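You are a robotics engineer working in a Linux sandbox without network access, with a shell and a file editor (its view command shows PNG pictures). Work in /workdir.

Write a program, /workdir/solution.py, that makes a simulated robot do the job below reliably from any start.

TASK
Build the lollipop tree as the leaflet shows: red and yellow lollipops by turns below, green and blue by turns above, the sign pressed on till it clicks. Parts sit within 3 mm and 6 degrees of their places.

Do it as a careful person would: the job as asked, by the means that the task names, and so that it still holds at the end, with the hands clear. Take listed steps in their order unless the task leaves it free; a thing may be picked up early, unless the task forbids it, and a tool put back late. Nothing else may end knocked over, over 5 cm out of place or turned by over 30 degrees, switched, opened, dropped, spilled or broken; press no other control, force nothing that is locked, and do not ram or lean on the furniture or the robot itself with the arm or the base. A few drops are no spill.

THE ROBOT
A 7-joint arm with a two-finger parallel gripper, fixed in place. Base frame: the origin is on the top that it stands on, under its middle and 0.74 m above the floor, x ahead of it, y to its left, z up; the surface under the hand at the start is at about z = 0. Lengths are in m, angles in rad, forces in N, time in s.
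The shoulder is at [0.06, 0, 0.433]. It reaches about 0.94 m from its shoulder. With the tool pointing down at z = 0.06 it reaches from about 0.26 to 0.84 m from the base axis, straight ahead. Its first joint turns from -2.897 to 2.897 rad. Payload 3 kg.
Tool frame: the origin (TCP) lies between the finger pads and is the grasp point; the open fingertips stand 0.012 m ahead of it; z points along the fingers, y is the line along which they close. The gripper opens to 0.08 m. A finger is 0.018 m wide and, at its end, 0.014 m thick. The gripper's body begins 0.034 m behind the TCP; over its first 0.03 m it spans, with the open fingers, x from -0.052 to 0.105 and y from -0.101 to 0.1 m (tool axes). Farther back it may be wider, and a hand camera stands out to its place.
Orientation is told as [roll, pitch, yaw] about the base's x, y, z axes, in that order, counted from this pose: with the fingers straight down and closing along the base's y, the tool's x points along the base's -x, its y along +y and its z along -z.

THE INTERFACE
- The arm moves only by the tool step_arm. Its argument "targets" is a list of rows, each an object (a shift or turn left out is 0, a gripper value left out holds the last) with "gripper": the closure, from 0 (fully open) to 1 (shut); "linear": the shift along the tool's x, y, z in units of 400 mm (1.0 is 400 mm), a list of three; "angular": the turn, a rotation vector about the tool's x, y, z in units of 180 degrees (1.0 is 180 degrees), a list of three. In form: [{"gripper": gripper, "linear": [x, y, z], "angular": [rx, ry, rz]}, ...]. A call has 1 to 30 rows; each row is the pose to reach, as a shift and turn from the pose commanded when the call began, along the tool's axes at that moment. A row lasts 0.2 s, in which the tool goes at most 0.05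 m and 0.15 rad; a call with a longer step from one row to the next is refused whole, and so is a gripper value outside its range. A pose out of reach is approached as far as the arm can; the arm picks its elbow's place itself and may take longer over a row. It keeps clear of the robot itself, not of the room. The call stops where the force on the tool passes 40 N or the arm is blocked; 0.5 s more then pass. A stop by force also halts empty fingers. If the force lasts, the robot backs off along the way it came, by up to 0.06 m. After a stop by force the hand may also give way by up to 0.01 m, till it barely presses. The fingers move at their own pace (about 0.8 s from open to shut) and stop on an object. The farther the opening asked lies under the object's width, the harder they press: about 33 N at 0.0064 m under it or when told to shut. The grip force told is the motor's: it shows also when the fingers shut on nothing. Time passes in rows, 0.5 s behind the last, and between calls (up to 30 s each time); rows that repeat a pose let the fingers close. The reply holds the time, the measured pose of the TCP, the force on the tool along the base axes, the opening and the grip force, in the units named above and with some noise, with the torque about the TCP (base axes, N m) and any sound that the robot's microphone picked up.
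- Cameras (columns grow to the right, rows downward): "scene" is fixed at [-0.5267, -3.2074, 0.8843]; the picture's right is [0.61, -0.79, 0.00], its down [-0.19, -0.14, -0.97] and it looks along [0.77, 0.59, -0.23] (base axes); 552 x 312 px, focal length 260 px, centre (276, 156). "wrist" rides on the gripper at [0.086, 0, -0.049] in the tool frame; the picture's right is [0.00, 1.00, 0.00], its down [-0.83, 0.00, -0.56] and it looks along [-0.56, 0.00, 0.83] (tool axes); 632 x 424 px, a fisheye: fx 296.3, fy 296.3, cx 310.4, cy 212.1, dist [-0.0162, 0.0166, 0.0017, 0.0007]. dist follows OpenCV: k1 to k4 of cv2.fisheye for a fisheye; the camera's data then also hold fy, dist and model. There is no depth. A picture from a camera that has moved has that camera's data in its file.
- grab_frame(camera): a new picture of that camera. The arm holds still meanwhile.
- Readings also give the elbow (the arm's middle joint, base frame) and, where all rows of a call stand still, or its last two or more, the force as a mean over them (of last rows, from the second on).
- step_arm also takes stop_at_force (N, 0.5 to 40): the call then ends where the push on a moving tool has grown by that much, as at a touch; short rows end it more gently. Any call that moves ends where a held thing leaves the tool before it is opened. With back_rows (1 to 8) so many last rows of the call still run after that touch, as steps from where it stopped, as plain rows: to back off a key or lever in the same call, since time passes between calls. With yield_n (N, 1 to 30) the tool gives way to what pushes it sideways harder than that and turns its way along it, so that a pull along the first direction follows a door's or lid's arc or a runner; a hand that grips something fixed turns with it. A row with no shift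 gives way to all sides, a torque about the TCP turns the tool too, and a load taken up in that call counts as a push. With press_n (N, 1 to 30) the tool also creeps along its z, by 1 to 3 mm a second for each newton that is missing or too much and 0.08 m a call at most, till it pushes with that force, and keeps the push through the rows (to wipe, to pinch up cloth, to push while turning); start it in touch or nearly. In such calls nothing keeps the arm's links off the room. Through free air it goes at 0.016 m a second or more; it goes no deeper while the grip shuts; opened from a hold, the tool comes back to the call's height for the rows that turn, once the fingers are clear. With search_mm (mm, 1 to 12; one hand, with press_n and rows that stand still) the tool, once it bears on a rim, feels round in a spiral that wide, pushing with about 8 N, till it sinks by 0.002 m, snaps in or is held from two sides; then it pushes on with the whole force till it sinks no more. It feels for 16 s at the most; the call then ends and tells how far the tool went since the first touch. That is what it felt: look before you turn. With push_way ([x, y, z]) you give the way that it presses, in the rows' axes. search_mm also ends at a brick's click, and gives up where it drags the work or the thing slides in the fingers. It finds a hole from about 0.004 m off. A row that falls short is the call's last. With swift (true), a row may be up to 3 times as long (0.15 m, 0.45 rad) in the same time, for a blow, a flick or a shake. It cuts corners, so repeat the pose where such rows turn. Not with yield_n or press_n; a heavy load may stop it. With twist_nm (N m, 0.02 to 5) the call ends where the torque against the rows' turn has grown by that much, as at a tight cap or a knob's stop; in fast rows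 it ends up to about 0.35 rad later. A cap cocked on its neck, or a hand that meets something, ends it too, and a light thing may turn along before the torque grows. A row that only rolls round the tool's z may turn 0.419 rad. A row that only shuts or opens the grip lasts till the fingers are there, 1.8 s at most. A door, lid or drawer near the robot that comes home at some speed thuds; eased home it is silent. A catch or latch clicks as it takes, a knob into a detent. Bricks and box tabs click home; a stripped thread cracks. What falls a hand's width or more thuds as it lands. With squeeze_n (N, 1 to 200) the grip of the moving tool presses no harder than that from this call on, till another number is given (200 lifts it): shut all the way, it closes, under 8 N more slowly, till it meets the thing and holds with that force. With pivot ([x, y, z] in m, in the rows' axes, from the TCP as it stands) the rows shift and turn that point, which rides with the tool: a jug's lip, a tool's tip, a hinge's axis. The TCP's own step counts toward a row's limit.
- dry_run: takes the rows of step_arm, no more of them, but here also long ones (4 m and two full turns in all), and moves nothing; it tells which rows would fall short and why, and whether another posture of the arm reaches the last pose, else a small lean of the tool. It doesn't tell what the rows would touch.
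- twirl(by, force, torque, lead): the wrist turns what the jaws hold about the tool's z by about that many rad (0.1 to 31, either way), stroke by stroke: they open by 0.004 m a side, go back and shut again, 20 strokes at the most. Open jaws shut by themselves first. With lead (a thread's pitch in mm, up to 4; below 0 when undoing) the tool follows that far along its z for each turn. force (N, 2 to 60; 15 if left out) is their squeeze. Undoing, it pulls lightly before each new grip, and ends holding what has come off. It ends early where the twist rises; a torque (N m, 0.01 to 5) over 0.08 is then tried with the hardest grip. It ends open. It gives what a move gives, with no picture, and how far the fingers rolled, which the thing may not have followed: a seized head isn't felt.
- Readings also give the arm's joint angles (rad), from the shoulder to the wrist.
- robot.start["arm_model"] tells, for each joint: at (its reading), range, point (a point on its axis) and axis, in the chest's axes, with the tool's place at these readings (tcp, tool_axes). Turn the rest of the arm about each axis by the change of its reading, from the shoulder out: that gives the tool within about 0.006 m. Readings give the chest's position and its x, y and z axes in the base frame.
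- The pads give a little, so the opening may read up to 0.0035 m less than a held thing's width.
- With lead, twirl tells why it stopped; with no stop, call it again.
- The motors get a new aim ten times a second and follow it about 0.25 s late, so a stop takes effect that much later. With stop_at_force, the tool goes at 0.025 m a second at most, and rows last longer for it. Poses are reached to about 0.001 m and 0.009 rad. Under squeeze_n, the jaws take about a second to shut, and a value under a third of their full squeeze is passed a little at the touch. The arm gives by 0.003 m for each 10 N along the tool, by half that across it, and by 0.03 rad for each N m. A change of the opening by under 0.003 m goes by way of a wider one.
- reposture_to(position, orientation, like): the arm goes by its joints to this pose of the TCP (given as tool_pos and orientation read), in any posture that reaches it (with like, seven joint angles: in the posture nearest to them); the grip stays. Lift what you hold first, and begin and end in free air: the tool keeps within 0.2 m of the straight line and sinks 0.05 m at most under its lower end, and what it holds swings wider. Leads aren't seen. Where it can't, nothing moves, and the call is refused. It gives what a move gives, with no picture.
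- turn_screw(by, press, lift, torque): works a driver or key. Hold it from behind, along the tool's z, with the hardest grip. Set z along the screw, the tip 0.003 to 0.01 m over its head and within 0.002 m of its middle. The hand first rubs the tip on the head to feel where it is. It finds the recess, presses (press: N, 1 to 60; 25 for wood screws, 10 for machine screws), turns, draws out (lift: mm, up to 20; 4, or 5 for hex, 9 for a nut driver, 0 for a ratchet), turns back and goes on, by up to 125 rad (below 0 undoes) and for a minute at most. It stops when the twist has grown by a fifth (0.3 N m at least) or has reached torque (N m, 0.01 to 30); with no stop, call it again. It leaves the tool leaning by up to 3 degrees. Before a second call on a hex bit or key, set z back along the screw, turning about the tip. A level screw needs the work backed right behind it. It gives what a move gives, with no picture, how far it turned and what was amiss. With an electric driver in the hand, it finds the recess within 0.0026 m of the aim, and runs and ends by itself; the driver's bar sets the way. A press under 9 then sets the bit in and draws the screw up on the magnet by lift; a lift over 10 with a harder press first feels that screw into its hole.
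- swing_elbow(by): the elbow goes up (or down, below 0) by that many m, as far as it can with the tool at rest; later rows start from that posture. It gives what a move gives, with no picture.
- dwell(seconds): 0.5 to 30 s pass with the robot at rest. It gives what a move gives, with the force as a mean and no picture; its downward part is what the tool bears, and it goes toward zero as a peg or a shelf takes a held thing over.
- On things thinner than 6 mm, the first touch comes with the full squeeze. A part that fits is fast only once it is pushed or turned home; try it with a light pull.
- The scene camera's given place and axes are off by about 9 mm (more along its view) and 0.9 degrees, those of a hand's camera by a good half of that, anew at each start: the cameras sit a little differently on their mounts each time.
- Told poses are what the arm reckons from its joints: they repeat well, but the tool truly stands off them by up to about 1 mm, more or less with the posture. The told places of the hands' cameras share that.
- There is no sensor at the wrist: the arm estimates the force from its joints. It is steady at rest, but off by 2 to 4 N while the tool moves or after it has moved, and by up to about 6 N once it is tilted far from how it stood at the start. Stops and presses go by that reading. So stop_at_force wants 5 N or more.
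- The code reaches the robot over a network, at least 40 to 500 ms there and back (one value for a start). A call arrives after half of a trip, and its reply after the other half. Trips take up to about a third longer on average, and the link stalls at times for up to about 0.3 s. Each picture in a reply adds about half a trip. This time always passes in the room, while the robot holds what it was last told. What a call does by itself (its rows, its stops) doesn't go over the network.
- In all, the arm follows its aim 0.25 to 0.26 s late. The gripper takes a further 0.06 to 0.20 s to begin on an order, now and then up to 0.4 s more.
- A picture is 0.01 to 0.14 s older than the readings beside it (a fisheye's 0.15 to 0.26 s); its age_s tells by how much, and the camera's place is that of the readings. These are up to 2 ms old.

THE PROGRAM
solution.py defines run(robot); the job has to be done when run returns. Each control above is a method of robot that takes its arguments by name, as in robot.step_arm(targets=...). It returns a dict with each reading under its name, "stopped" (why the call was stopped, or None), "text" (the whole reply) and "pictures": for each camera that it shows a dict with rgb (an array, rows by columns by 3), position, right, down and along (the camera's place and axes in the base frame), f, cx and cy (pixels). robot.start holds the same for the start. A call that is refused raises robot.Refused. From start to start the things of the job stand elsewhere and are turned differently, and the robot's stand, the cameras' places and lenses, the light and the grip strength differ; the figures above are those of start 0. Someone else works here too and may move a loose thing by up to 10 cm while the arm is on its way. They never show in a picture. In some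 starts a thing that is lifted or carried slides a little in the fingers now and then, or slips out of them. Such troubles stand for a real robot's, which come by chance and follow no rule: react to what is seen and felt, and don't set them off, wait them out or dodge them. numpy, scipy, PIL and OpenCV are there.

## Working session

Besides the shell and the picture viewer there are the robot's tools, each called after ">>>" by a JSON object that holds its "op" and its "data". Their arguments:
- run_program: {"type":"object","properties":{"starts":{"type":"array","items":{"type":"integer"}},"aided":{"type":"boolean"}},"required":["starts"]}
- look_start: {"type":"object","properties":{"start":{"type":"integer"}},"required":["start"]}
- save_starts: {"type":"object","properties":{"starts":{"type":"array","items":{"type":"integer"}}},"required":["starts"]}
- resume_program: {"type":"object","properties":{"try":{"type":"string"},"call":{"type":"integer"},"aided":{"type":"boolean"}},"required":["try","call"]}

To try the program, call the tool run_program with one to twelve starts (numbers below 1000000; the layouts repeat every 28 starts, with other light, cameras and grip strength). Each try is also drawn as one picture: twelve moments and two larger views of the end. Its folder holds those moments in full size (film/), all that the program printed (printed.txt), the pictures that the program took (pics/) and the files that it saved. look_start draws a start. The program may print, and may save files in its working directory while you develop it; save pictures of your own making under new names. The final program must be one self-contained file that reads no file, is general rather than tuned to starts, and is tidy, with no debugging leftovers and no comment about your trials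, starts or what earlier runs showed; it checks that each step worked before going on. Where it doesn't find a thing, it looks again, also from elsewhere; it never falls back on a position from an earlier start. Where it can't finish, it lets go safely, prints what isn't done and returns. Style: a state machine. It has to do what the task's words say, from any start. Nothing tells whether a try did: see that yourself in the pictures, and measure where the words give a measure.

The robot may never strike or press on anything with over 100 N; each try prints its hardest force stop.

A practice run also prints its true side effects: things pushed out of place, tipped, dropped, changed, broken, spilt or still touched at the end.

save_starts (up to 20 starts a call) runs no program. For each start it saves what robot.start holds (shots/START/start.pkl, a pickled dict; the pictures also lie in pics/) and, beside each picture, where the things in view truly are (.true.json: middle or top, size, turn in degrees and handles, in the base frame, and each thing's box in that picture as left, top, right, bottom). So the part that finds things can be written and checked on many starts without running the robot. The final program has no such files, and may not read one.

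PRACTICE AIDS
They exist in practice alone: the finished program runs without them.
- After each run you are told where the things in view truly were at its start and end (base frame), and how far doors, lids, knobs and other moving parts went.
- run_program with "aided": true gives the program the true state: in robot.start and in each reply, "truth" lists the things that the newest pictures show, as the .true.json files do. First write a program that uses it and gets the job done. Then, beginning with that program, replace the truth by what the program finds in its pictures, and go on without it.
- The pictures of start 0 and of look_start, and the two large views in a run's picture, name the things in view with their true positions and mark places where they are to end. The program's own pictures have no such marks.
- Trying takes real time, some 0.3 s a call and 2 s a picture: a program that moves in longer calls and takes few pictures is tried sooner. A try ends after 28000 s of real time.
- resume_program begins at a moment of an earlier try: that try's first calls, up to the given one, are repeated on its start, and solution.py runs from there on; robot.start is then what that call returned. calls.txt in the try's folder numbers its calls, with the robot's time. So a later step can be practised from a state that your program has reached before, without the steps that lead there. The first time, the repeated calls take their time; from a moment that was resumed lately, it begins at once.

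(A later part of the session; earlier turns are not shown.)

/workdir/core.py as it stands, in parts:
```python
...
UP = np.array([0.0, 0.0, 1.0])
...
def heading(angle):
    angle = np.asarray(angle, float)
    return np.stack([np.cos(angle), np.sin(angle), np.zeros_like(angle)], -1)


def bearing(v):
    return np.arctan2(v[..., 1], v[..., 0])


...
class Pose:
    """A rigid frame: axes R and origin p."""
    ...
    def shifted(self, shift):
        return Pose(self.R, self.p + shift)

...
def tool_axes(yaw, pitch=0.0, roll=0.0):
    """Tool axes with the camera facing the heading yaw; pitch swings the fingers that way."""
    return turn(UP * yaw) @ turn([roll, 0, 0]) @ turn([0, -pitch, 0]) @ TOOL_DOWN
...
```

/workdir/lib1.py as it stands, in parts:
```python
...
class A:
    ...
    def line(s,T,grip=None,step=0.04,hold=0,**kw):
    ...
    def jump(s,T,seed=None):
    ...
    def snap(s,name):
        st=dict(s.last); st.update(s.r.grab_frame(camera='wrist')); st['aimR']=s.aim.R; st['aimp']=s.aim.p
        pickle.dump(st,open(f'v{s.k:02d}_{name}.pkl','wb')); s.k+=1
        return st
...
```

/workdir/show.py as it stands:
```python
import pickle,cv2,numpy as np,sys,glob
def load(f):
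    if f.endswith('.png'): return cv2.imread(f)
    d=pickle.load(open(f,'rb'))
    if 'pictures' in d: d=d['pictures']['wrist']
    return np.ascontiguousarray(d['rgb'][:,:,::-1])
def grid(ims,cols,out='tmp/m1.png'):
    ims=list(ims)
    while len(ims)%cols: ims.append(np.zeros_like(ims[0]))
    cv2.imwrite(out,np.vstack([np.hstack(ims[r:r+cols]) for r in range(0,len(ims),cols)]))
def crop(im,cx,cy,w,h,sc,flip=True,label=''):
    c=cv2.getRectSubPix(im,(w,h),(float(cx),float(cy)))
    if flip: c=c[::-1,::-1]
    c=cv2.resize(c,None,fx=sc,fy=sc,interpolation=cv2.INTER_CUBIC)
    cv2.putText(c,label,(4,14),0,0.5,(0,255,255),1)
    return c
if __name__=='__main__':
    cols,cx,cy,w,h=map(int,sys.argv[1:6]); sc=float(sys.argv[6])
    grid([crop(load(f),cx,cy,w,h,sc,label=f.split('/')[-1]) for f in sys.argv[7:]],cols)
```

```bash
cd /workdir; grep -v -E "^(    |joint|elbow|chest|moment|orient|finger|grip_f|contact|tool_pos|stop)" runs/007_start2/printed.txt | sed -e 's/the force on the tool changed by.*got"*//' | cut -c1-220; grep -A12 -m1 STOP runs/007_start2/printed.txt | tail -3;  grep -E "^stop" runs/007_start2/printed.txt | cut -c1-300; python3 show.py 3 316 212 632 424 1 runs/007_start2/v0[1-3,6,7]*.pkl runs/007_start2/v1[2,6,7]*.pkl runs/007_start2/v20*.pkl
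```

```text
jump dt 2.8 dq [ 0.01  0.   -0.01 -0.    0.    0.   -0.  ] err [0.0004 0.0046] None
at 7.5 [0.7245, -0.2767, 0.0334] F [-1.5, -0.7, 0.1] [-1.05, -0.64, 0.23] gap 0.042 0.1 None {}
grip 9.5 [0.7245, -0.2766, 0.0336] F [-0.9, -0.3, -0.7] [-1.05, -0.36, -0.03] gap 0.0255 32.8 None {}
lifted 13.0 [0.7246, -0.2765, 0.2799] F [-0.2, -1.4, -0.2] [-0.49, -0.99, -0.18] gap 0.0255 32.5 None {}
jump dt 2.7 dq [-0.01  0.    0.01  0.   -0.    0.    0.  ] err [0.0008 0.0046] None
over 17.4 [0.5301, -0.126, 0.2241] F [-1.6, -0.1, -0.7] [-1.49, -0.03, -0.58] gap 0.0255 32.8 None {}
down 21.3 [0.5305, -0.1266, 0.1529] F [0.0, -1.7, -0.2] None gap 0.0255 33.2 None {}
grip 22.6 [0.5306, -0.1266, 0.1529] F [-0.3, -1.4, 0.9] [-0.02, -1.72, 0.56] gap 0.0484 0.0 None {}
up 24.0 [0.5298, -0.1261, 0.2526] F [-1.4, -0.6, -0.4] None gap 0.0484 0.0 None {}
jump dt 2.7 dq [-0.02  0.01  0.03  0.    0.02 -0.01 -0.02] err [0.001  0.0059] None
STOP clock: 32.2
at 32.2 [0.3458, 0.0774, 0.0573] F [-0.7, -1.5, 0.8] None gap 0.0403 0.1 stopped in row 5: the force on the tool passed its limit at 44 N (the readings are from after the stop); the commanded pose is now the measured one
grip 33.7 [0.3562, 0.0806, 0.0622] F [-0.7, -0.7, 0.7] [-1.11, -0.83, 0.66] gap 0.0209 33.4 None {'stops so far': '1, the hardest at 44 N'}
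STOP clock: 35.1
lifted 38.0 [0.3597, 0.081, 0.2797] F [-0.8, -1.5, 0.5] [-1.37, -1.59, 0.47] gap 0.0209 32.7 None {'stops so far': '1, the hardest at 44 N'}
jump dt 2.9 dq [ 0.17 -0.   -0.16  0.    0.02 -0.   -0.01] err [0.0006 0.0067] None
over 42.6 [0.5301, -0.1267, 0.2318] F [-0.3, 0.1, 1.0] [-0.1, -0.33, 0.65] gap 0.0209 32.9 None {'stops so far': '1, the hardest at 44 N'}
down 46.7 [0.5304, -0.1266, 0.1533] F [-1.2, -1.7, -0.3] None gap 0.0209 32.6 None {'stops so far': '1, the hardest at 44 N'}
grip 48.2 [0.5302, -0.1266, 0.1533] F [-1.0, -1.3, 0.2] [-1.17, -1.57, 0.12] gap 0.0478 0.1 None {'stops so far': '1, the hardest at 44 N'}
up 49.6 [0.5299, -0.1266, 0.253] F [0.0, -1.0, -0.6] None gap 0.0478 0.0 None {'stops so far': '1, the hardest at 44 N'}
jump dt 4.0 dq [-0.08 -0.    0.08  0.    0.02 -0.   -0.02] err [0.0006 0.0028] None
at 58.6 [0.47, 0.0317, 0.0344] F [-1.9, -1.2, 0.1] [-1.63, -1.11, 0.29] gap 0.0418 0.0 None {'stops so far': '1, the hardest at 44 N'}
grip 60.4 [0.47, 0.0318, 0.0344] F [-1.8, -0.9, 0.4] [-1.94, -0.93, 0.41] gap 0.0252 33.1 None {'stops so far': '1, the hardest at 44 N'}
lifted 63.9 [0.4696, 0.0323, 0.2798] F [-1.6, -1.7, 0.3] [-1.74, -1.35, 0.56] gap 0.0252 33.0 None {'stops so far': '1, the hardest at 44 N'}
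jump dt 1.6 dq [ 0.18  0.   -0.18  0.    0.02 -0.   -0.01] err [0.0001 0.0035] None
over 67.2 [0.5301, -0.1266, 0.2242] F [-0.7, 0.2, 0.2] [-0.7, -0.04, -0.38] gap 0.0252 32.7 None {'stops so far': '1, the hardest at 44 N'}
STOP clock: 71.4
down 71.4 [0.5309, -0.1267, 0.1523] F [-0.9, -0.7, 1.6] None gap 0.0252 32.8 stopped in row 17: }
grip 72.7 [0.5308, -0.1267, 0.1522] F [-0.6, -1.2, 0.6] [-0.48, -1.12, 0.73] gap 0.0484 0.0 None {'stops so far': '1, the hardest at 44 N'}
up 74.2 [0.5299, -0.1262, 0.2522] F [-0.5, 0.2, -0.1] None gap 0.0484 0.0 None {'stops so far': '1, the hardest at 44 N'}
jump dt 3.4 dq [-0.02  0.01  0.03 -0.    0.03 -0.01 -0.02] err [0.0005 0.003 ] None
at 82.7 [0.3311, 0.1459, 0.0781] F [-1.3, -1.1, 0.9] [-1.16, -0.95, 0.76] gap 0.0302 0.0 None {'stops so far': '1, the hardest at 44 N'}
grip 84.2 [0.331, 0.1458, 0.0781] F [-1.3, -1.3, 0.9] [-1.24, -1.39, 0.9] gap 0.0075 33.6 None {'stops so far': '1, the hardest at 44 N'}
lifted 88.1 [0.3307, 0.1452, 0.2796] F [-1.1, -0.9, 0.4] [-1.53, -1.19, 0.35] gap 0.0075 32.9 None {'stops so far': '1, the hardest at 44 N'}
jump dt 3.2 dq [ 0.18  0.   -0.18 -0.    0.01  0.   -0.  ] err [0.0003 0.0049] None
over 92.7 [0.53, -0.1264, 0.256] F [0.1, -1.5, 1.3] [-0.46, -1.0, 1.05] gap 0.0075 32.5 None {'stops so far': '1, the hardest at 44 N'}
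STOP clock: 94.9
heard: snap
down 94.9 [0.5297, -0.1266, 0.2351] F [-3.5, -1.0, -0.6] None gap 0.0075 33.1 stopped in row 6: }
STOP clock: 97.3
heard: pop
press 97.3 [0.5307, -0.127, 0.2361] F [-2.0, -0.2, 2.7] None gap 0.0075 33.2 stopped in row 7: }
grip 98.8 [0.53, -0.1268, 0.2353] F [-1.5, -1.7, 0.3] [-1.75, -1.51, 0.45] gap 0.0476 0.0 None {'heard': 'snap', 'stops so far': '1, the hardest at 44 N'}
up 100.2 [0.5298, -0.1268, 0.3352] F [-0.8, -1.7, 1.5] None gap 0.0476 0.0 None {'stops so far': '1, the hardest at 44 N'}
chest position: [0.0002, 0.0001, 0.4331]
chest axes: [[1.0, 0.0, 0.0001], [0.0, 1.0, 0.0001], [-0.0001, -0.0001, 1.0]]
stops so far: 1, the hardest at 44 N
stops so far: 1, the hardest at 44 N
stopped in row 5: the force on the tool passed its limit at 44 N (the readings are from after the stop); the commanded pose is now the measured one
stops so far: 1, the hardest at 44 N
stops so far: 1, the hardest at 44 N
stopped in row 17: the force on the tool changed by as much as was asked; the commanded pose now lies on the row's line, as far along as the tool got
stops so far: 1, the hardest at 44 N
stopped in row 6: the force on the tool changed by as much as was asked; the commanded pose now lies on the row's line, as far along as the tool got
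stops so far: 1, the hardest at 44 N
stopped in row 7: the force on the tool changed by as much as was asked; the commanded pose now lies on the row's line, as far along as the tool got
```

View /workdir/tmp/m1.png

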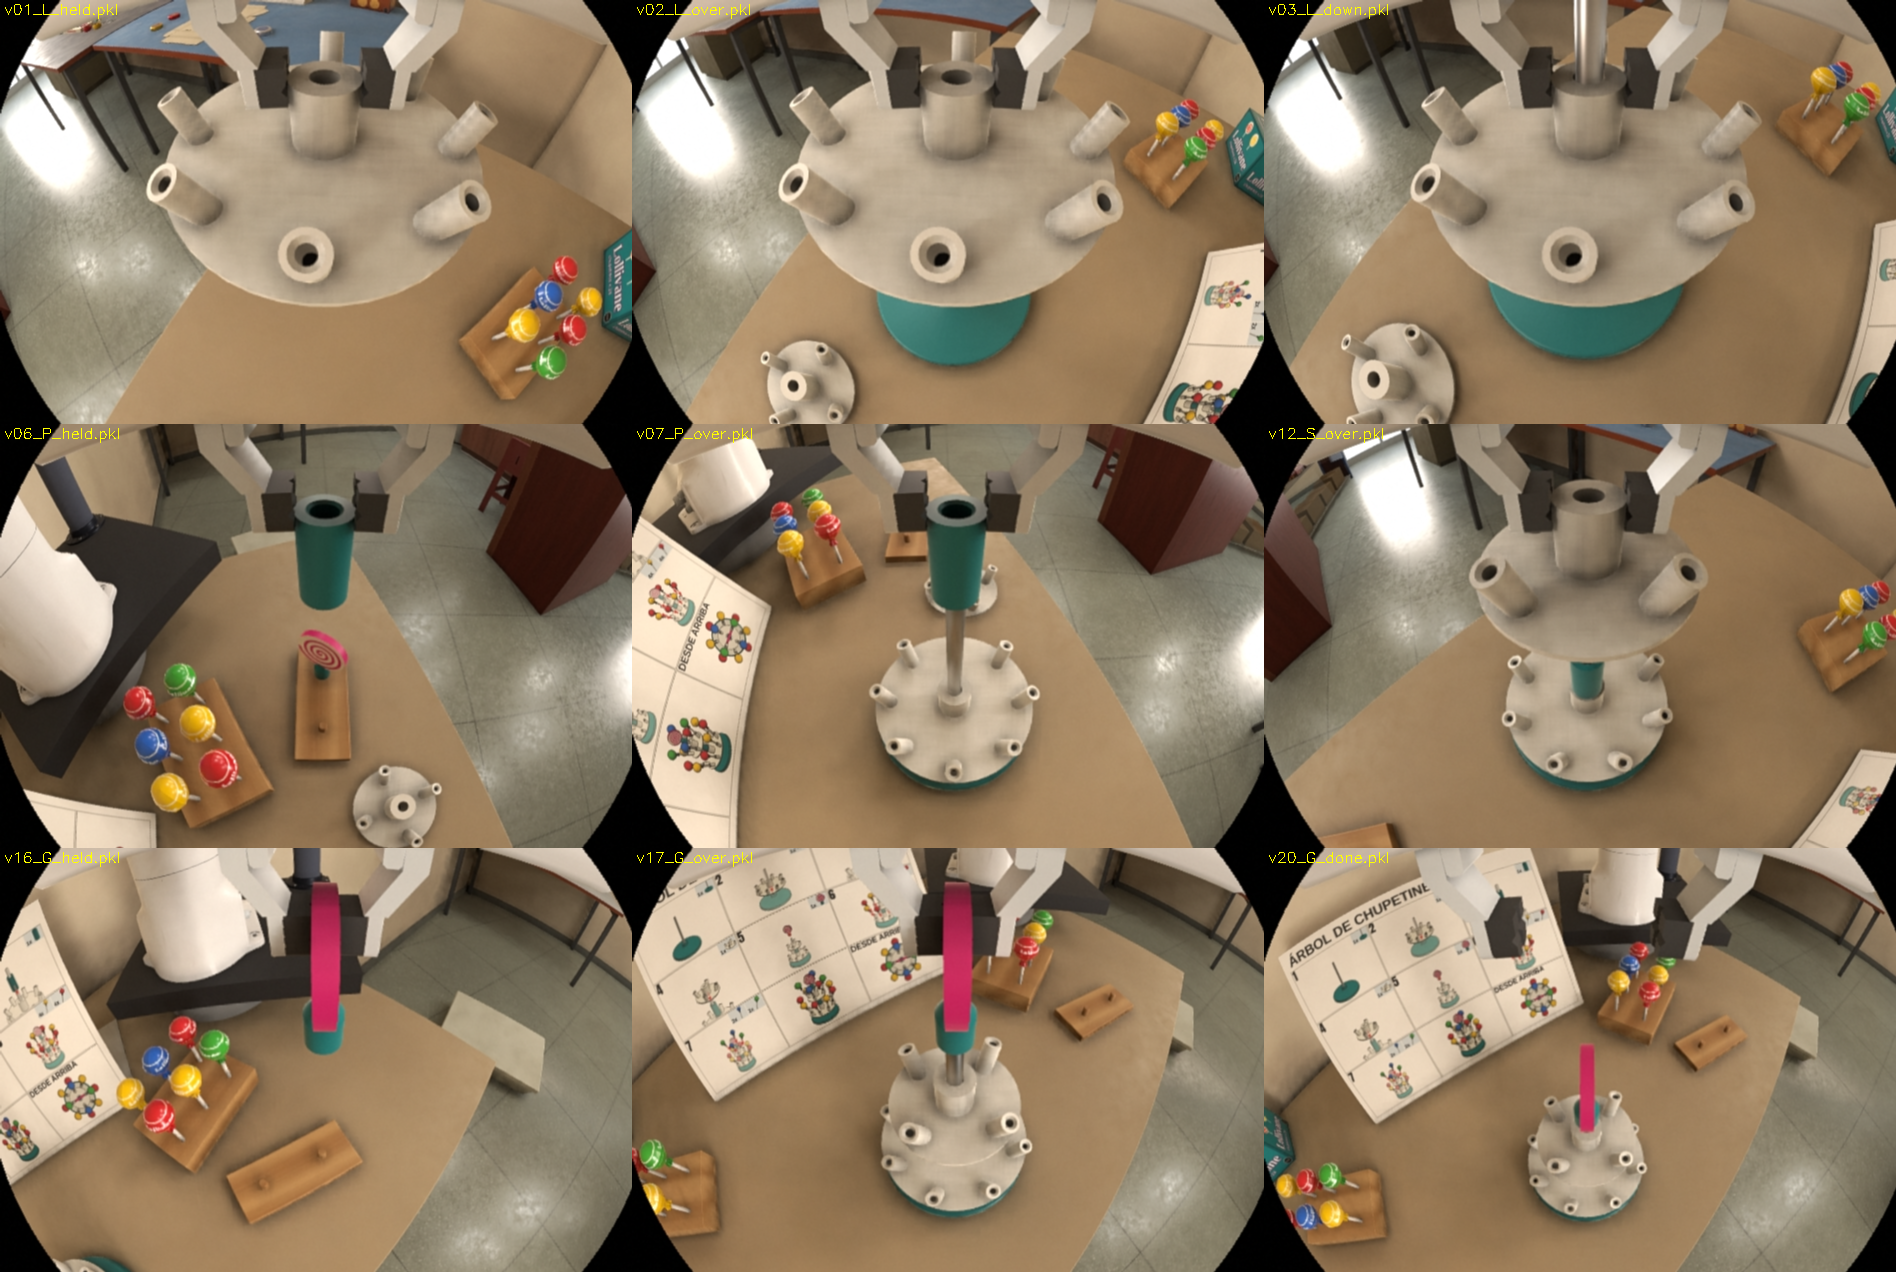

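```bash
cd /workdir
cat core.py lib1.py > solution.py; cat >> solution.py <<'EOF'
def run(robot):
    import builtins,io,contextlib
    with contextlib.redirect_stdout(open('log.txt','w')):
        a=A(robot)
        pickle.dump(robot.start,open('start.pkl','wb'))
        F=np.array([t for t in robot.start['truth'] if t['name']=='tree foot'][0]['centre'])*[1,1,0]
        a.line(a.aim.shifted(UP*(0.4-a.aim.p[2])))
        b=bearing(F-[0.06,0,0])
        for i,y in enumerate([-1.55,0,1.55,3.1]):
            hi=Pose(tool_axes(b+y,-0.3),F-0.08*heading(b+y)+UP*0.41)
            lo=Pose(tool_axes(b+y,0.0),F-0.02*heading(b+y)+UP*0.26)
            for T,n in ([(hi,'hi'),(lo,'lo')] if i%2==0 else [(lo,'lo'),(hi,'hi')]):
                a.jump(T); a.line(T,hold=1); a.snap(n)
EOF
```

```text
(no output)
```

>>> {"op": "run_program", "data": {"starts": [0,1,3,6,10,11,15,18,21,27], "aided": true}}

```text
start 0: the program ran to its end; ended at 30 s after 25 calls; force stops 0; side effects: none; picture: runs/008_start0/film.png
truly, at the start (base frame, m): tree foot middle [0.492, 0.076, 0.093], turned 13.0 degrees; large lollipop middle [0.21, 0.161, 0.055], turned 14.0 degrees; large lollipop middle [0.709, 0.096, 0.055], turned 69.0 degrees; large lollipop middle [0.245, 0.221, 0.055], turned 94.0 degrees; large lollipop middle [0.644, 0.115, 0.055], turned 149.0 degrees; large lollipop middle [0.728, 0.162, 0.055], turned -171.0 degrees; large lollipop middle [0.303, 0.185, 0.055], turned -146.0 degrees; large lollipop middle [0.669, 0.072, 0.055], turned -91.0 degrees; large lollipop middle [0.198, 0.209, 0.055], turned -66.0 degrees; large tier middle [0.262, 0.004, 0.017], turned -18.0 degrees; large lollipop middle [0.752, 0.119, 0.055], turned 29.0 degrees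; large lollipop middle [0.256, 0.173, 0.055], turned 54.0 degrees; large lollipop middle [0.291, 0.233, 0.055], turned 94.0 degrees; large lollipop middle [0.686, 0.139, 0.055], turned 149.0 degrees; small tier middle [0.665, -0.045, 0.017], turned -10.0 degrees; spacer tube middle [0.839, -0.059, 0.034], turned 2.0 degrees
truly, at the end (base frame, m): tree foot middle [0.492, 0.076, 0.093], turned 13.0 degrees; large lollipop middle [0.21, 0.161, 0.055], turned 14.0 degrees; large lollipop middle [0.709, 0.096, 0.055], turned 69.0 degrees; large lollipop middle [0.245, 0.221, 0.055], turned 94.0 degrees; large lollipop middle [0.644, 0.115, 0.055], turned 149.0 degrees; large lollipop middle [0.728, 0.162, 0.055], turned -171.0 degrees; large lollipop middle [0.303, 0.185, 0.055], turned -146.0 degrees; large lollipop middle [0.669, 0.072, 0.055], turned -91.0 degrees; large lollipop middle [0.198, 0.209, 0.055], turned -66.0 degrees; large tier middle [0.262, 0.004, 0.017], turned -18.0 degrees; large lollipop middle [0.752, 0.119, 0.055], turned 29.0 degrees; large lollipop middle [0.256, 0.173, 0.055], turned 54.0 degrees; large lollipop middle [0.291, 0.233, 0.055], turned 94.0 degrees; large lollipop middle [0.686, 0.139, 0.055], turned 149.0 degrees; small tier middle [0.665, -0.045, 0.017], turned -10.0 degrees; spacer tube middle [0.839, -0.059, 0.034], turned 2.0 degrees

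start 1: the program ran to its end; ended at 31 s after 25 calls; force stops 0; side effects: none; picture: runs/008_start1/film.png
truly, at the start (base frame, m): tree foot middle [0.532, -0.177, 0.093], turned 130.0 degrees; large lollipop middle [0.545, -0.438, 0.055], turned 105.0 degrees; large lollipop middle [0.395, -0.069, 0.055], turned -179.0 degrees; large lollipop middle [0.484, -0.404, 0.055], turned -175.0 degrees; large lollipop middle [0.4, -0.137, 0.055], turned -99.0 degrees; large lollipop middle [0.326, -0.076, 0.055], turned -59.0 degrees; large lollipop middle [0.521, -0.345, 0.055], turned -55.0 degrees; large lollipop middle [0.432, -0.098, 0.055], turned 21.0 degrees; large lollipop middle [0.496, -0.451, 0.055], turned 25.0 degrees; large tier middle [0.736, -0.228, 0.017], turned 126.0 degrees; large lollipop middle [0.358, -0.037, 0.055], turned 141.0 degrees; large lollipop middle [0.532, -0.393, 0.055], turned 145.0 degrees; large lollipop middle [0.472, -0.358, 0.055], turned -175.0 degrees; large lollipop middle [0.363, -0.107, 0.055], turned -99.0 degrees; small tier middle [0.511, 0.023, 0.017], turned 141.0 degrees; spacer tube middle [0.334, 0.109, 0.034], turned 137.0 degrees
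truly, at the end (base frame, m): tree foot middle [0.532, -0.177, 0.093], turned 130.0 degrees; large lollipop middle [0.545, -0.438, 0.055], turned 105.0 degrees; large lollipop middle [0.395, -0.069, 0.055], turned -179.0 degrees; large lollipop middle [0.484, -0.404, 0.055], turned -175.0 degrees; large lollipop middle [0.4, -0.137, 0.055], turned -99.0 degrees; large lollipop middle [0.326, -0.076, 0.055], turned -59.0 degrees; large lollipop middle [0.521, -0.345, 0.055], turned -55.0 degrees; large lollipop middle [0.432, -0.098, 0.055], turned 21.0 degrees; large lollipop middle [0.496, -0.451, 0.055], turned 25.0 degrees; large tier middle [0.736, -0.228, 0.017], turned 126.0 degrees; large lollipop middle [0.358, -0.037, 0.055], turned 141.0 degrees; large lollipop middle [0.532, -0.393, 0.055], turned 145.0 degrees; large lollipop middle [0.472, -0.358, 0.055], turned -175.0 degrees; large lollipop middle [0.363, -0.107, 0.055], turned -99.0 degrees; small tier middle [0.511, 0.023, 0.017], turned 141.0 degrees; spacer tube middle [0.334, 0.109, 0.034], turned 137.0 degrees

start 3: the program ran to its end; ended at 30 s after 25 calls; force stops 0; side effects: none; picture: runs/008_start3/film.png
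truly, at the start (base frame, m): tree foot middle [0.548, -0.159, 0.093], turned 117.0 degrees; large lollipop middle [0.672, -0.448, 0.055], turned 151.0 degrees; large lollipop middle [0.252, -0.054, 0.055], turned 148.0 degrees; large lollipop middle [0.606, -0.469, 0.055], turned -129.0 degrees; large lollipop middle [0.588, -0.402, 0.055], turned -9.0 degrees; large lollipop middle [0.267, -0.098, 0.055], turned -12.0 degrees; large lollipop middle [0.648, -0.492, 0.055], turned 71.0 degrees; large tier middle [0.75, -0.266, 0.017], turned 129.0 degrees; large lollipop middle [0.238, -0.007, 0.055], turned 108.0 degrees; large lollipop middle [0.63, -0.426, 0.055], turned -169.0 degrees; large lollipop middle [0.564, -0.446, 0.055], turned -129.0 degrees; small tier middle [0.44, 0.028, 0.017], turned 149.0 degrees; spacer tube middle [0.398, 0.154, 0.034], turned 129.0 degrees; swirl sign middle [0.353, 0.208, 0.051], turned -171.0 degrees; peg board middle [0.376, 0.181, 0.013], turned 129.0 degrees; lollipop block middle [0.229, -0.06, 0.015], turned 108.0 degrees
truly, at the end (base frame, m): tree foot middle [0.548, -0.159, 0.093], turned 117.0 degrees; large lollipop middle [0.672, -0.448, 0.055], turned 151.0 degrees; large lollipop middle [0.252, -0.054, 0.055], turned 148.0 degrees; large lollipop middle [0.606, -0.469, 0.055], turned -129.0 degrees; large lollipop middle [0.22, -0.114, 0.055], turned -132.0 degrees; large lollipop middle [0.19, -0.023, 0.055], turned -92.0 degrees; large lollipop middle [0.588, -0.402, 0.055], turned -9.0 degrees; large lollipop middle [0.267, -0.098, 0.055], turned -12.0 degrees; large lollipop middle [0.648, -0.492, 0.055], turned 71.0 degrees; large tier middle [0.75, -0.266, 0.017], turned 129.0 degrees; large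 lollipop middle [0.238, -0.007, 0.055], turned 108.0 degrees; large lollipop middle [0.63, -0.426, 0.055], turned -169.0 degrees; large lollipop middle [0.564, -0.446, 0.055], turned -129.0 degrees; large lollipop middle [0.205, -0.068, 0.055], turned -132.0 degrees; small tier middle [0.44, 0.028, 0.017], turned 149.0 degrees; swirl sign middle [0.353, 0.208, 0.051], turned -171.0 degrees

start 6: the program ran to its end; ended at 25 s after 25 calls; force stops 0; side effects: none; picture: runs/008_start6/film.png
truly, at the start (base frame, m): tree foot middle [0.342, 0.433, 0.093], turned 50.0 degrees; large lollipop middle [0.044, 0.266, 0.055], turned 63.0 degrees; large lollipop middle [0.539, 0.635, 0.055], turned 89.0 degrees; large lollipop middle [0.021, 0.332, 0.055], turned 143.0 degrees; large lollipop middle [0.471, 0.631, 0.055], turned 169.0 degrees; large lollipop middle [0.534, 0.704, 0.055], turned -151.0 degrees; large lollipop middle [0.087, 0.352, 0.055], turned -97.0 degrees; large lollipop middle [0.509, 0.598, 0.055], turned -71.0 degrees; large lollipop middle [-0.001, 0.289, 0.055], turned -17.0 degrees; large tier middle [0.221, 0.179, 0.017], turned 44.0 degrees; large lollipop middle [0.572, 0.671, 0.055], turned 49.0 degrees; large lollipop middle [0.064, 0.309, 0.055], turned 103.0 degrees; large lollipop middle [0.043, 0.374, 0.055], turned 143.0 degrees; large lollipop middle [0.503, 0.667, 0.055], turned 169.0 degrees; small tier middle [0.536, 0.449, 0.017], turned 51.0 degrees; spacer tube middle [0.602, 0.546, 0.034], turned 21.0 degrees
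truly, at the end (base frame, m): tree foot middle [0.342, 0.433, 0.093], turned 50.0 degrees; large lollipop middle [0.044, 0.266, 0.055], turned 63.0 degrees; large lollipop middle [0.539, 0.635, 0.055], turned 89.0 degrees; large lollipop middle [0.021, 0.332, 0.055], turned 143.0 degrees; large lollipop middle [0.471, 0.631, 0.055], turned 169.0 degrees; large lollipop middle [0.534, 0.704, 0.055], turned -151.0 degrees; large lollipop middle [0.087, 0.352, 0.055], turned -97.0 degrees; large lollipop middle [0.509, 0.598, 0.055], turned -71.0 degrees; large lollipop middle [-0.001, 0.289, 0.055], turned -17.0 degrees; large tier middle [0.221, 0.179, 0.017], turned 44.0 degrees; large lollipop middle [0.572, 0.671, 0.055], turned 49.0 degrees; large lollipop middle [0.064, 0.309, 0.055], turned 103.0 degrees; large lollipop middle [0.043, 0.374, 0.055], turned 143.0 degrees; large lollipop middle [0.503, 0.667, 0.055], turned 169.0 degrees; small tier middle [0.536, 0.449, 0.017], turned 51.0 degrees; spacer tube middle [0.602, 0.546, 0.034], turned 21.0 degrees

start 10: the program ran to its end; ended at 25 s after 25 calls; force stops 0; side effects: none; picture: runs/008_start10/film.png
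truly, at the start (base frame, m): tree foot middle [0.471, 0.279, 0.093], turned 161.0 degrees; large lollipop middle [0.731, 0.107, 0.055], turned -179.0 degrees; large lollipop middle [0.266, 0.122, 0.055], turned -127.0 degrees; large lollipop middle [0.323, 0.085, 0.055], turned -47.0 degrees; large lollipop middle [0.229, 0.063, 0.055], turned -7.0 degrees; large lollipop middle [0.635, 0.105, 0.055], turned 21.0 degrees; large lollipop middle [0.312, 0.134, 0.055], turned 73.0 degrees; large lollipop middle [0.731, 0.057, 0.055], turned 101.0 degrees; large tier middle [0.724, 0.299, 0.017], turned -141.0 degrees; large lollipop middle [0.218, 0.112, 0.055], turned -167.0 degrees; large lollipop middle [0.683, 0.105, 0.055], turned -139.0 degrees; large lollipop middle [0.276, 0.074, 0.055], turned -47.0 degrees; small tier middle [0.29, 0.274, 0.017], turned -179.0 degrees; spacer tube middle [0.165, 0.287, 0.034], turned 158.0 degrees; swirl sign middle [0.1, 0.314, 0.051], turned -142.0 degrees; peg board middle [0.133, 0.3, 0.013], turned 158.0 degrees
truly, at the end (base frame, m): tree foot middle [0.471, 0.279, 0.093], turned 161.0 degrees; large lollipop middle [0.731, 0.107, 0.055], turned -179.0 degrees; large lollipop middle [0.266, 0.122, 0.055], turned -127.0 degrees; large lollipop middle [0.684, 0.056, 0.055], turned -99.0 degrees; large lollipop middle [0.323, 0.085, 0.055], turned -47.0 degrees; large lollipop middle [0.229, 0.063, 0.055], turned -7.0 degrees; large lollipop middle [0.635, 0.105, 0.055], turned 21.0 degrees; large lollipop middle [0.312, 0.134, 0.055], turned 73.0 degrees; large lollipop middle [0.731, 0.057, 0.055], turned 101.0 degrees; large tier middle [0.724, 0.299, 0.017], turned -141.0 degrees; large lollipop middle [0.218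, 0.112, 0.055], turned -167.0 degrees; large lollipop middle [0.683, 0.105, 0.055], turned -139.0 degrees; large lollipop middle [0.636, 0.055, 0.055], turned -99.0 degrees; large lollipop middle [0.276, 0.074, 0.055], turned -47.0 degrees; small tier middle [0.29, 0.274, 0.017], turned -179.0 degrees; spacer tube middle [0.165, 0.287, 0.034], turned 158.0 degrees

start 11: the program ran to its end; ended at 27 s after 25 calls; force stops 0; side effects: none; picture: runs/008_start11/film.png
truly, at the start (base frame, m): tree foot middle [0.508, 0.061, 0.093], turned -26.0 degrees; large lollipop middle [0.76, 0.075, 0.055], turned 23.0 degrees; large lollipop middle [0.24, 0.178, 0.055], turned 87.0 degrees; large lollipop middle [0.73, 0.136, 0.055], turned 103.0 degrees; large lollipop middle [0.822, 0.108, 0.055], turned 143.0 degrees; large lollipop middle [0.293, 0.135, 0.055], turned -153.0 degrees; large lollipop middle [0.715, 0.088, 0.055], turned -137.0 degrees; large tier middle [0.284, -0.063, 0.017], turned 11.0 degrees; large lollipop middle [0.807, 0.06, 0.055], turned -17.0 degrees; large lollipop middle [0.245, 0.129, 0.055], turned 47.0 degrees; large lollipop middle [0.287, 0.184, 0.055], turned 87.0 degrees; large lollipop middle [0.776, 0.122, 0.055], turned 103.0 degrees; small tier middle [0.702, -0.046, 0.017], turned -2.0 degrees; spacer tube middle [0.844, -0.064, 0.034], turned 20.0 degrees; swirl sign middle [0.909, -0.04, 0.051], turned 80.0 degrees; leaflet middle [0.645, 0.323, 0.133], turned 9.0 degrees
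truly, at the end (base frame, m): tree foot middle [0.508, 0.061, 0.093], turned -26.0 degrees; large lollipop middle [0.198, 0.123, 0.055], turned 7.0 degrees; large lollipop middle [0.76, 0.075, 0.055], turned 23.0 degrees; large lollipop middle [0.24, 0.178, 0.055], turned 87.0 degrees; large lollipop middle [0.73, 0.136, 0.055], turned 103.0 degrees; large lollipop middle [0.822, 0.108, 0.055], turned 143.0 degrees; large lollipop middle [0.293, 0.135, 0.055], turned -153.0 degrees; large lollipop middle [0.715, 0.088, 0.055], turned -137.0 degrees; large lollipop middle [0.192, 0.172, 0.055], turned -73.0 degrees; large tier middle [0.284, -0.063, 0.017], turned 11.0 degrees; large lollipop middle [0.807, 0.06, 0.055], turned -17.0 degrees; large lollipop middle [0.245, 0.129, 0.055], turned 47.0 degrees; large lollipop middle [0.287, 0.184, 0.055], turned 87.0 degrees; large lollipop middle [0.776, 0.122, 0.055], turned 103.0 degrees; small tier middle [0.702, -0.046, 0.017], turned -2.0 degrees; spacer tube middle [0.844, -0.064, 0.034], turned 20.0 degrees

start 15: the program ran to its end; ended at 31 s after 25 calls; force stops 0; side effects: none; picture: runs/008_start15/film.png
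truly, at the start (base frame, m): tree foot middle [0.521, 0.286, 0.093], turned -179.0 degrees; large lollipop middle [0.747, 0.107, 0.055], turned 168.0 degrees; large lollipop middle [0.264, 0.175, 0.055], turned -103.0 degrees; large lollipop middle [0.689, 0.068, 0.055], turned -112.0 degrees; large lollipop middle [0.332, 0.165, 0.055], turned -22.0 degrees; large lollipop middle [0.255, 0.107, 0.055], turned 18.0 degrees; large lollipop middle [0.653, 0.127, 0.055], turned 8.0 degrees; large lollipop middle [0.301, 0.205, 0.055], turned 98.0 degrees; large lollipop middle [0.736, 0.058, 0.055], turned 88.0 degrees; large tier middle [0.716, 0.326, 0.017], turned 147.0 degrees; large lollipop middle [0.225, 0.146, 0.055], turned -142.0 degrees; large lollipop middle [0.7, 0.116, 0.055], turned -152.0 degrees; large lollipop middle [0.642, 0.078, 0.055], turned -112.0 degrees; large lollipop middle [0.294, 0.136, 0.055], turned -22.0 degrees; small tier middle [0.333, 0.34, 0.017], turned -164.0 degrees; leaflet middle [0.437, -0.101, 0.133], turned 179.0 degrees
truly, at the end (base frame, m): tree foot middle [0.521, 0.286, 0.093], turned -179.0 degrees; large lollipop middle [0.747, 0.107, 0.055], turned 168.0 degrees; large lollipop middle [0.264, 0.175, 0.055], turned -103.0 degrees; large lollipop middle [0.689, 0.068, 0.055], turned -112.0 degrees; large lollipop middle [0.332, 0.165, 0.055], turned -22.0 degrees; large lollipop middle [0.255, 0.107, 0.055], turned 18.0 degrees; large lollipop middle [0.653, 0.127, 0.055], turned 8.0 degrees; large lollipop middle [0.301, 0.205, 0.055], turned 98.0 degrees; large lollipop middle [0.736, 0.058, 0.055], turned 88.0 degrees; large tier middle [0.716, 0.326, 0.017], turned 147.0 degrees; large lollipop middle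 [0.225, 0.146, 0.055], turned -142.0 degrees; large lollipop middle [0.7, 0.116, 0.055], turned -152.0 degrees; large lollipop middle [0.642, 0.078, 0.055], turned -112.0 degrees; large lollipop middle [0.294, 0.136, 0.055], turned -22.0 degrees; small tier middle [0.333, 0.34, 0.017], turned -164.0 degrees; spacer tube middle [0.167, 0.301, 0.034], turned 179.0 degrees

start 18: the program ran to its end; ended at 39 s after 25 calls; force stops 0; side effects: none; picture: runs/008_start18/film.png
truly, at the start (base frame, m): tree foot middle [0.55, -0.112, 0.093], turned 149.0 degrees; large lollipop middle [0.674, -0.474, 0.055], turned 124.0 degrees; large lollipop middle [0.359, -0.044, 0.055], turned 166.0 degrees; large lollipop middle [0.606, -0.462, 0.055], turned -156.0 degrees; large lollipop middle [0.347, -0.111, 0.055], turned -114.0 degrees; large lollipop middle [0.29, -0.033, 0.055], turned -74.0 degrees; large lollipop middle [0.62, -0.394, 0.055], turned -36.0 degrees; large lollipop middle [0.387, -0.081, 0.055], turned 6.0 degrees; large lollipop middle [0.633, -0.502, 0.055], turned 44.0 degrees; large tier middle [0.722, -0.229, 0.017], turned 104.0 degrees; large lollipop middle [0.331, -0.004, 0.055], turned 126.0 degrees; large lollipop middle [0.647, -0.435, 0.055], turned 164.0 degrees; large lollipop middle [0.579, -0.423, 0.055], turned -156.0 degrees; large lollipop middle [0.319, -0.072, 0.055], turned -114.0 degrees; small tier middle [0.458, 0.07, 0.017], turned 118.0 degrees; spacer tube middle [0.367, 0.165, 0.034], turned 139.0 degrees
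truly, at the end (base frame, m): tree foot middle [0.55, -0.112, 0.093], turned 149.0 degrees; large lollipop middle [0.674, -0.474, 0.055], turned 124.0 degrees; large lollipop middle [0.359, -0.044, 0.055], turned 166.0 degrees; large lollipop middle [0.606, -0.462, 0.055], turned -156.0 degrees; large lollipop middle [0.347, -0.111, 0.055], turned -114.0 degrees; large lollipop middle [0.29, -0.033, 0.055], turned -74.0 degrees; large lollipop middle [0.62, -0.394, 0.055], turned -36.0 degrees; large lollipop middle [0.387, -0.081, 0.055], turned 6.0 degrees; large lollipop middle [0.633, -0.502, 0.055], turned 44.0 degrees; large tier middle [0.722, -0.229, 0.017], turned 104.0 degrees; large lollipop middle [0.331, -0.004, 0.055], turned 126.0 degrees; large lollipop middle [0.647, -0.435, 0.055], turned 164.0 degrees; large lollipop middle [0.579, -0.423, 0.055], turned -156.0 degrees; large lollipop middle [0.319, -0.072, 0.055], turned -114.0 degrees; small tier middle [0.458, 0.07, 0.017], turned 118.0 degrees; swirl sign middle [0.314, 0.211, 0.051], turned -161.0 degrees

start 21: the program ran to its end; ended at 31 s after 25 calls; force stops 0; side effects: none; picture: runs/008_start21/film.png
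truly, at the start (base frame, m): tree foot middle [0.563, -0.122, 0.093], turned 118.0 degrees; large lollipop middle [0.552, -0.449, 0.055], turned 110.0 degrees; large lollipop middle [0.29, -0.092, 0.055], turned -164.0 degrees; large lollipop middle [0.489, -0.42, 0.055], turned -170.0 degrees; large lollipop middle [0.313, -0.156, 0.055], turned -84.0 degrees; large lollipop middle [0.225, -0.117, 0.055], turned -44.0 degrees; large lollipop middle [0.52, -0.358, 0.055], turned -50.0 degrees; large lollipop middle [0.333, -0.11, 0.055], turned 36.0 degrees; large lollipop middle [0.505, -0.466, 0.055], turned 30.0 degrees; large tier middle [0.694, -0.287, 0.017], turned 154.0 degrees; large lollipop middle [0.246, -0.071, 0.055], turned 156.0 degrees; large lollipop middle [0.535, -0.405, 0.055], turned 150.0 degrees; large lollipop middle [0.473, -0.375, 0.055], turned -170.0 degrees; large lollipop middle [0.269, -0.136, 0.055], turned -84.0 degrees; small tier middle [0.432, 0.068, 0.017], turned 117.0 degrees; spacer tube middle [0.3, 0.033, 0.034], turned 135.0 degrees
truly, at the end (base frame, m): tree foot middle [0.563, -0.122, 0.093], turned 118.0 degrees; large lollipop middle [0.552, -0.449, 0.055], turned 110.0 degrees; large lollipop middle [0.29, -0.092, 0.055], turned -164.0 degrees; large lollipop middle [0.489, -0.42, 0.055], turned -170.0 degrees; large lollipop middle [0.313, -0.156, 0.055], turned -84.0 degrees; large lollipop middle [0.225, -0.117, 0.055], turned -44.0 degrees; large lollipop middle [0.52, -0.358, 0.055], turned -50.0 degrees; large lollipop middle [0.333, -0.11, 0.055], turned 36.0 degrees; large lollipop middle [0.505, -0.466, 0.055], turned 30.0 degrees; large tier middle [0.694, -0.287, 0.017], turned 154.0 degrees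; large lollipop middle [0.246, -0.071, 0.055], turned 156.0 degrees; large lollipop middle [0.535, -0.405, 0.055], turned 150.0 degrees; large lollipop middle [0.473, -0.375, 0.055], turned -170.0 degrees; large lollipop middle [0.269, -0.136, 0.055], turned -84.0 degrees; small tier middle [0.432, 0.068, 0.017], turned 117.0 degrees; spacer tube middle [0.3, 0.033, 0.034], turned 135.0 degrees

start 27: the program ran to its end; ended at 31 s after 25 calls; force stops 0; side effects: none; picture: runs/008_start27/film.png
truly, at the start (base frame, m): tree foot middle [0.505, 0.068, 0.093], turned -23.0 degrees; large lollipop middle [0.27, 0.119, 0.055], turned 7.0 degrees; large lollipop middle [0.716, 0.123, 0.055], turned 34.0 degrees; large lollipop middle [0.312, 0.174, 0.055], turned 87.0 degrees; large lollipop middle [0.673, 0.177, 0.055], turned 114.0 degrees; large lollipop middle [0.365, 0.129, 0.055], turned -153.0 degrees; large lollipop middle [0.669, 0.127, 0.055], turned -126.0 degrees; large lollipop middle [0.264, 0.168, 0.055], turned -73.0 degrees; large tier middle [0.292, -0.037, 0.017], turned 28.0 degrees; large lollipop middle [0.764, 0.117, 0.055], turned -6.0 degrees; large lollipop middle [0.316, 0.125, 0.055], turned 47.0 degrees; large lollipop middle [0.359, 0.179, 0.055], turned 87.0 degrees; large lollipop middle [0.721, 0.172, 0.055], turned 114.0 degrees; small tier middle [0.742, -0.045, 0.017], turned 25.0 degrees; spacer tube middle [0.87, 0.028, 0.034], turned -31.0 degrees; swirl sign middle [0.93, -0.008, 0.051], turned 29.0 degrees
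truly, at the end (base frame, m): tree foot middle [0.505, 0.068, 0.093], turned -23.0 degrees; large lollipop middle [0.27, 0.119, 0.055], turned 7.0 degrees; large lollipop middle [0.716, 0.123, 0.055], turned 34.0 degrees; large lollipop middle [0.312, 0.174, 0.055], turned 87.0 degrees; large lollipop middle [0.673, 0.177, 0.055], turned 114.0 degrees; large lollipop middle [0.769, 0.167, 0.055], turned 154.0 degrees; large lollipop middle [0.365, 0.129, 0.055], turned -153.0 degrees; large lollipop middle [0.669, 0.127, 0.055], turned -126.0 degrees; large lollipop middle [0.264, 0.168, 0.055], turned -73.0 degrees; large tier middle [0.292, -0.037, 0.017], turned 28.0 degrees; large lollipop middle [0.764, 0.117, 0.055], turned -6.0 degrees; large lollipop middle [0.316, 0.125, 0.055], turned 47.0 degrees; large lollipop middle [0.359, 0.179, 0.055], turned 87.0 degrees; large lollipop middle [0.721, 0.172, 0.055], turned 114.0 degrees; small tier middle [0.742, -0.045, 0.017], turned 25.0 degrees; spacer tube middle [0.87, 0.028, 0.034], turned -31.0 degrees
```

```bash
cd /workdir; mkdir -p data; for s in 0 1 3 6 10 11 15 18 21 27; do cp -r runs/008_start$s data/s$s; grep -c -E "no ik|refused|STOP" data/s$s/log.txt; done | tr '\n' ' '; cat > dev.py <<'EOF'
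import pickle,glob,json,numpy as np,cv2
import show
def truth_of(s):
    T={}
    for f in sorted(glob.glob(f'data/s{s}/*.pkl')):
        for t in pickle.load(open(f,'rb')).get('truth',[]): T[(t['name'],tuple(t['centre']))]=t
    return list(T.values())
STARTS=[0,1,3,6,10,11,15,18,21,27]
EOF
python3 - <<'EOF'
from core import *
from dev import *
for s in STARTS:
    print(s,[(t['name'],t['centre'],t['size'],t['yaw']) for t in truth_of(s) if t['name'] not in ('large lollipop','tree foot','large tier','small tier','spacer tube','swirl sign','lollipop block','peg board')])
ims=[show.load(f) for s in (3,27) for f in sorted(glob.glob(f'data/s{s}/v*hi.pkl'))[:3]]
show.grid([i[::-1,::-1] for i in ims],3)
EOF
```

```text
0 0 0 0 0 0 0 0 0 0 0 [('leaflet', [0.64, 0.347, 0.133], [0.42, 0.193, 0.265], 4.0)]
1 []
3 [('leaflet', [0.273, -0.422, 0.133], [0.42, 0.193, 0.265], 133.0)]
6 [('leaflet', [0.185, 0.716, 0.133], [0.42, 0.193, 0.265], 46.0)]
10 [('leaflet', [0.408, -0.113, 0.133], [0.42, 0.193, 0.265], 179.0)]
11 [('leaflet', [0.645, 0.323, 0.133], [0.42, 0.193, 0.265], 9.0)]
15 [('leaflet', [0.437, -0.101, 0.133], [0.42, 0.193, 0.265], 179.0)]
18 [('leaflet', [0.269, -0.395, 0.133], [0.42, 0.193, 0.265], 133.0)]
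21 []
27 [('leaflet', [0.472, 0.343, 0.133], [0.42, 0.193, 0.265], -1.0)]
```

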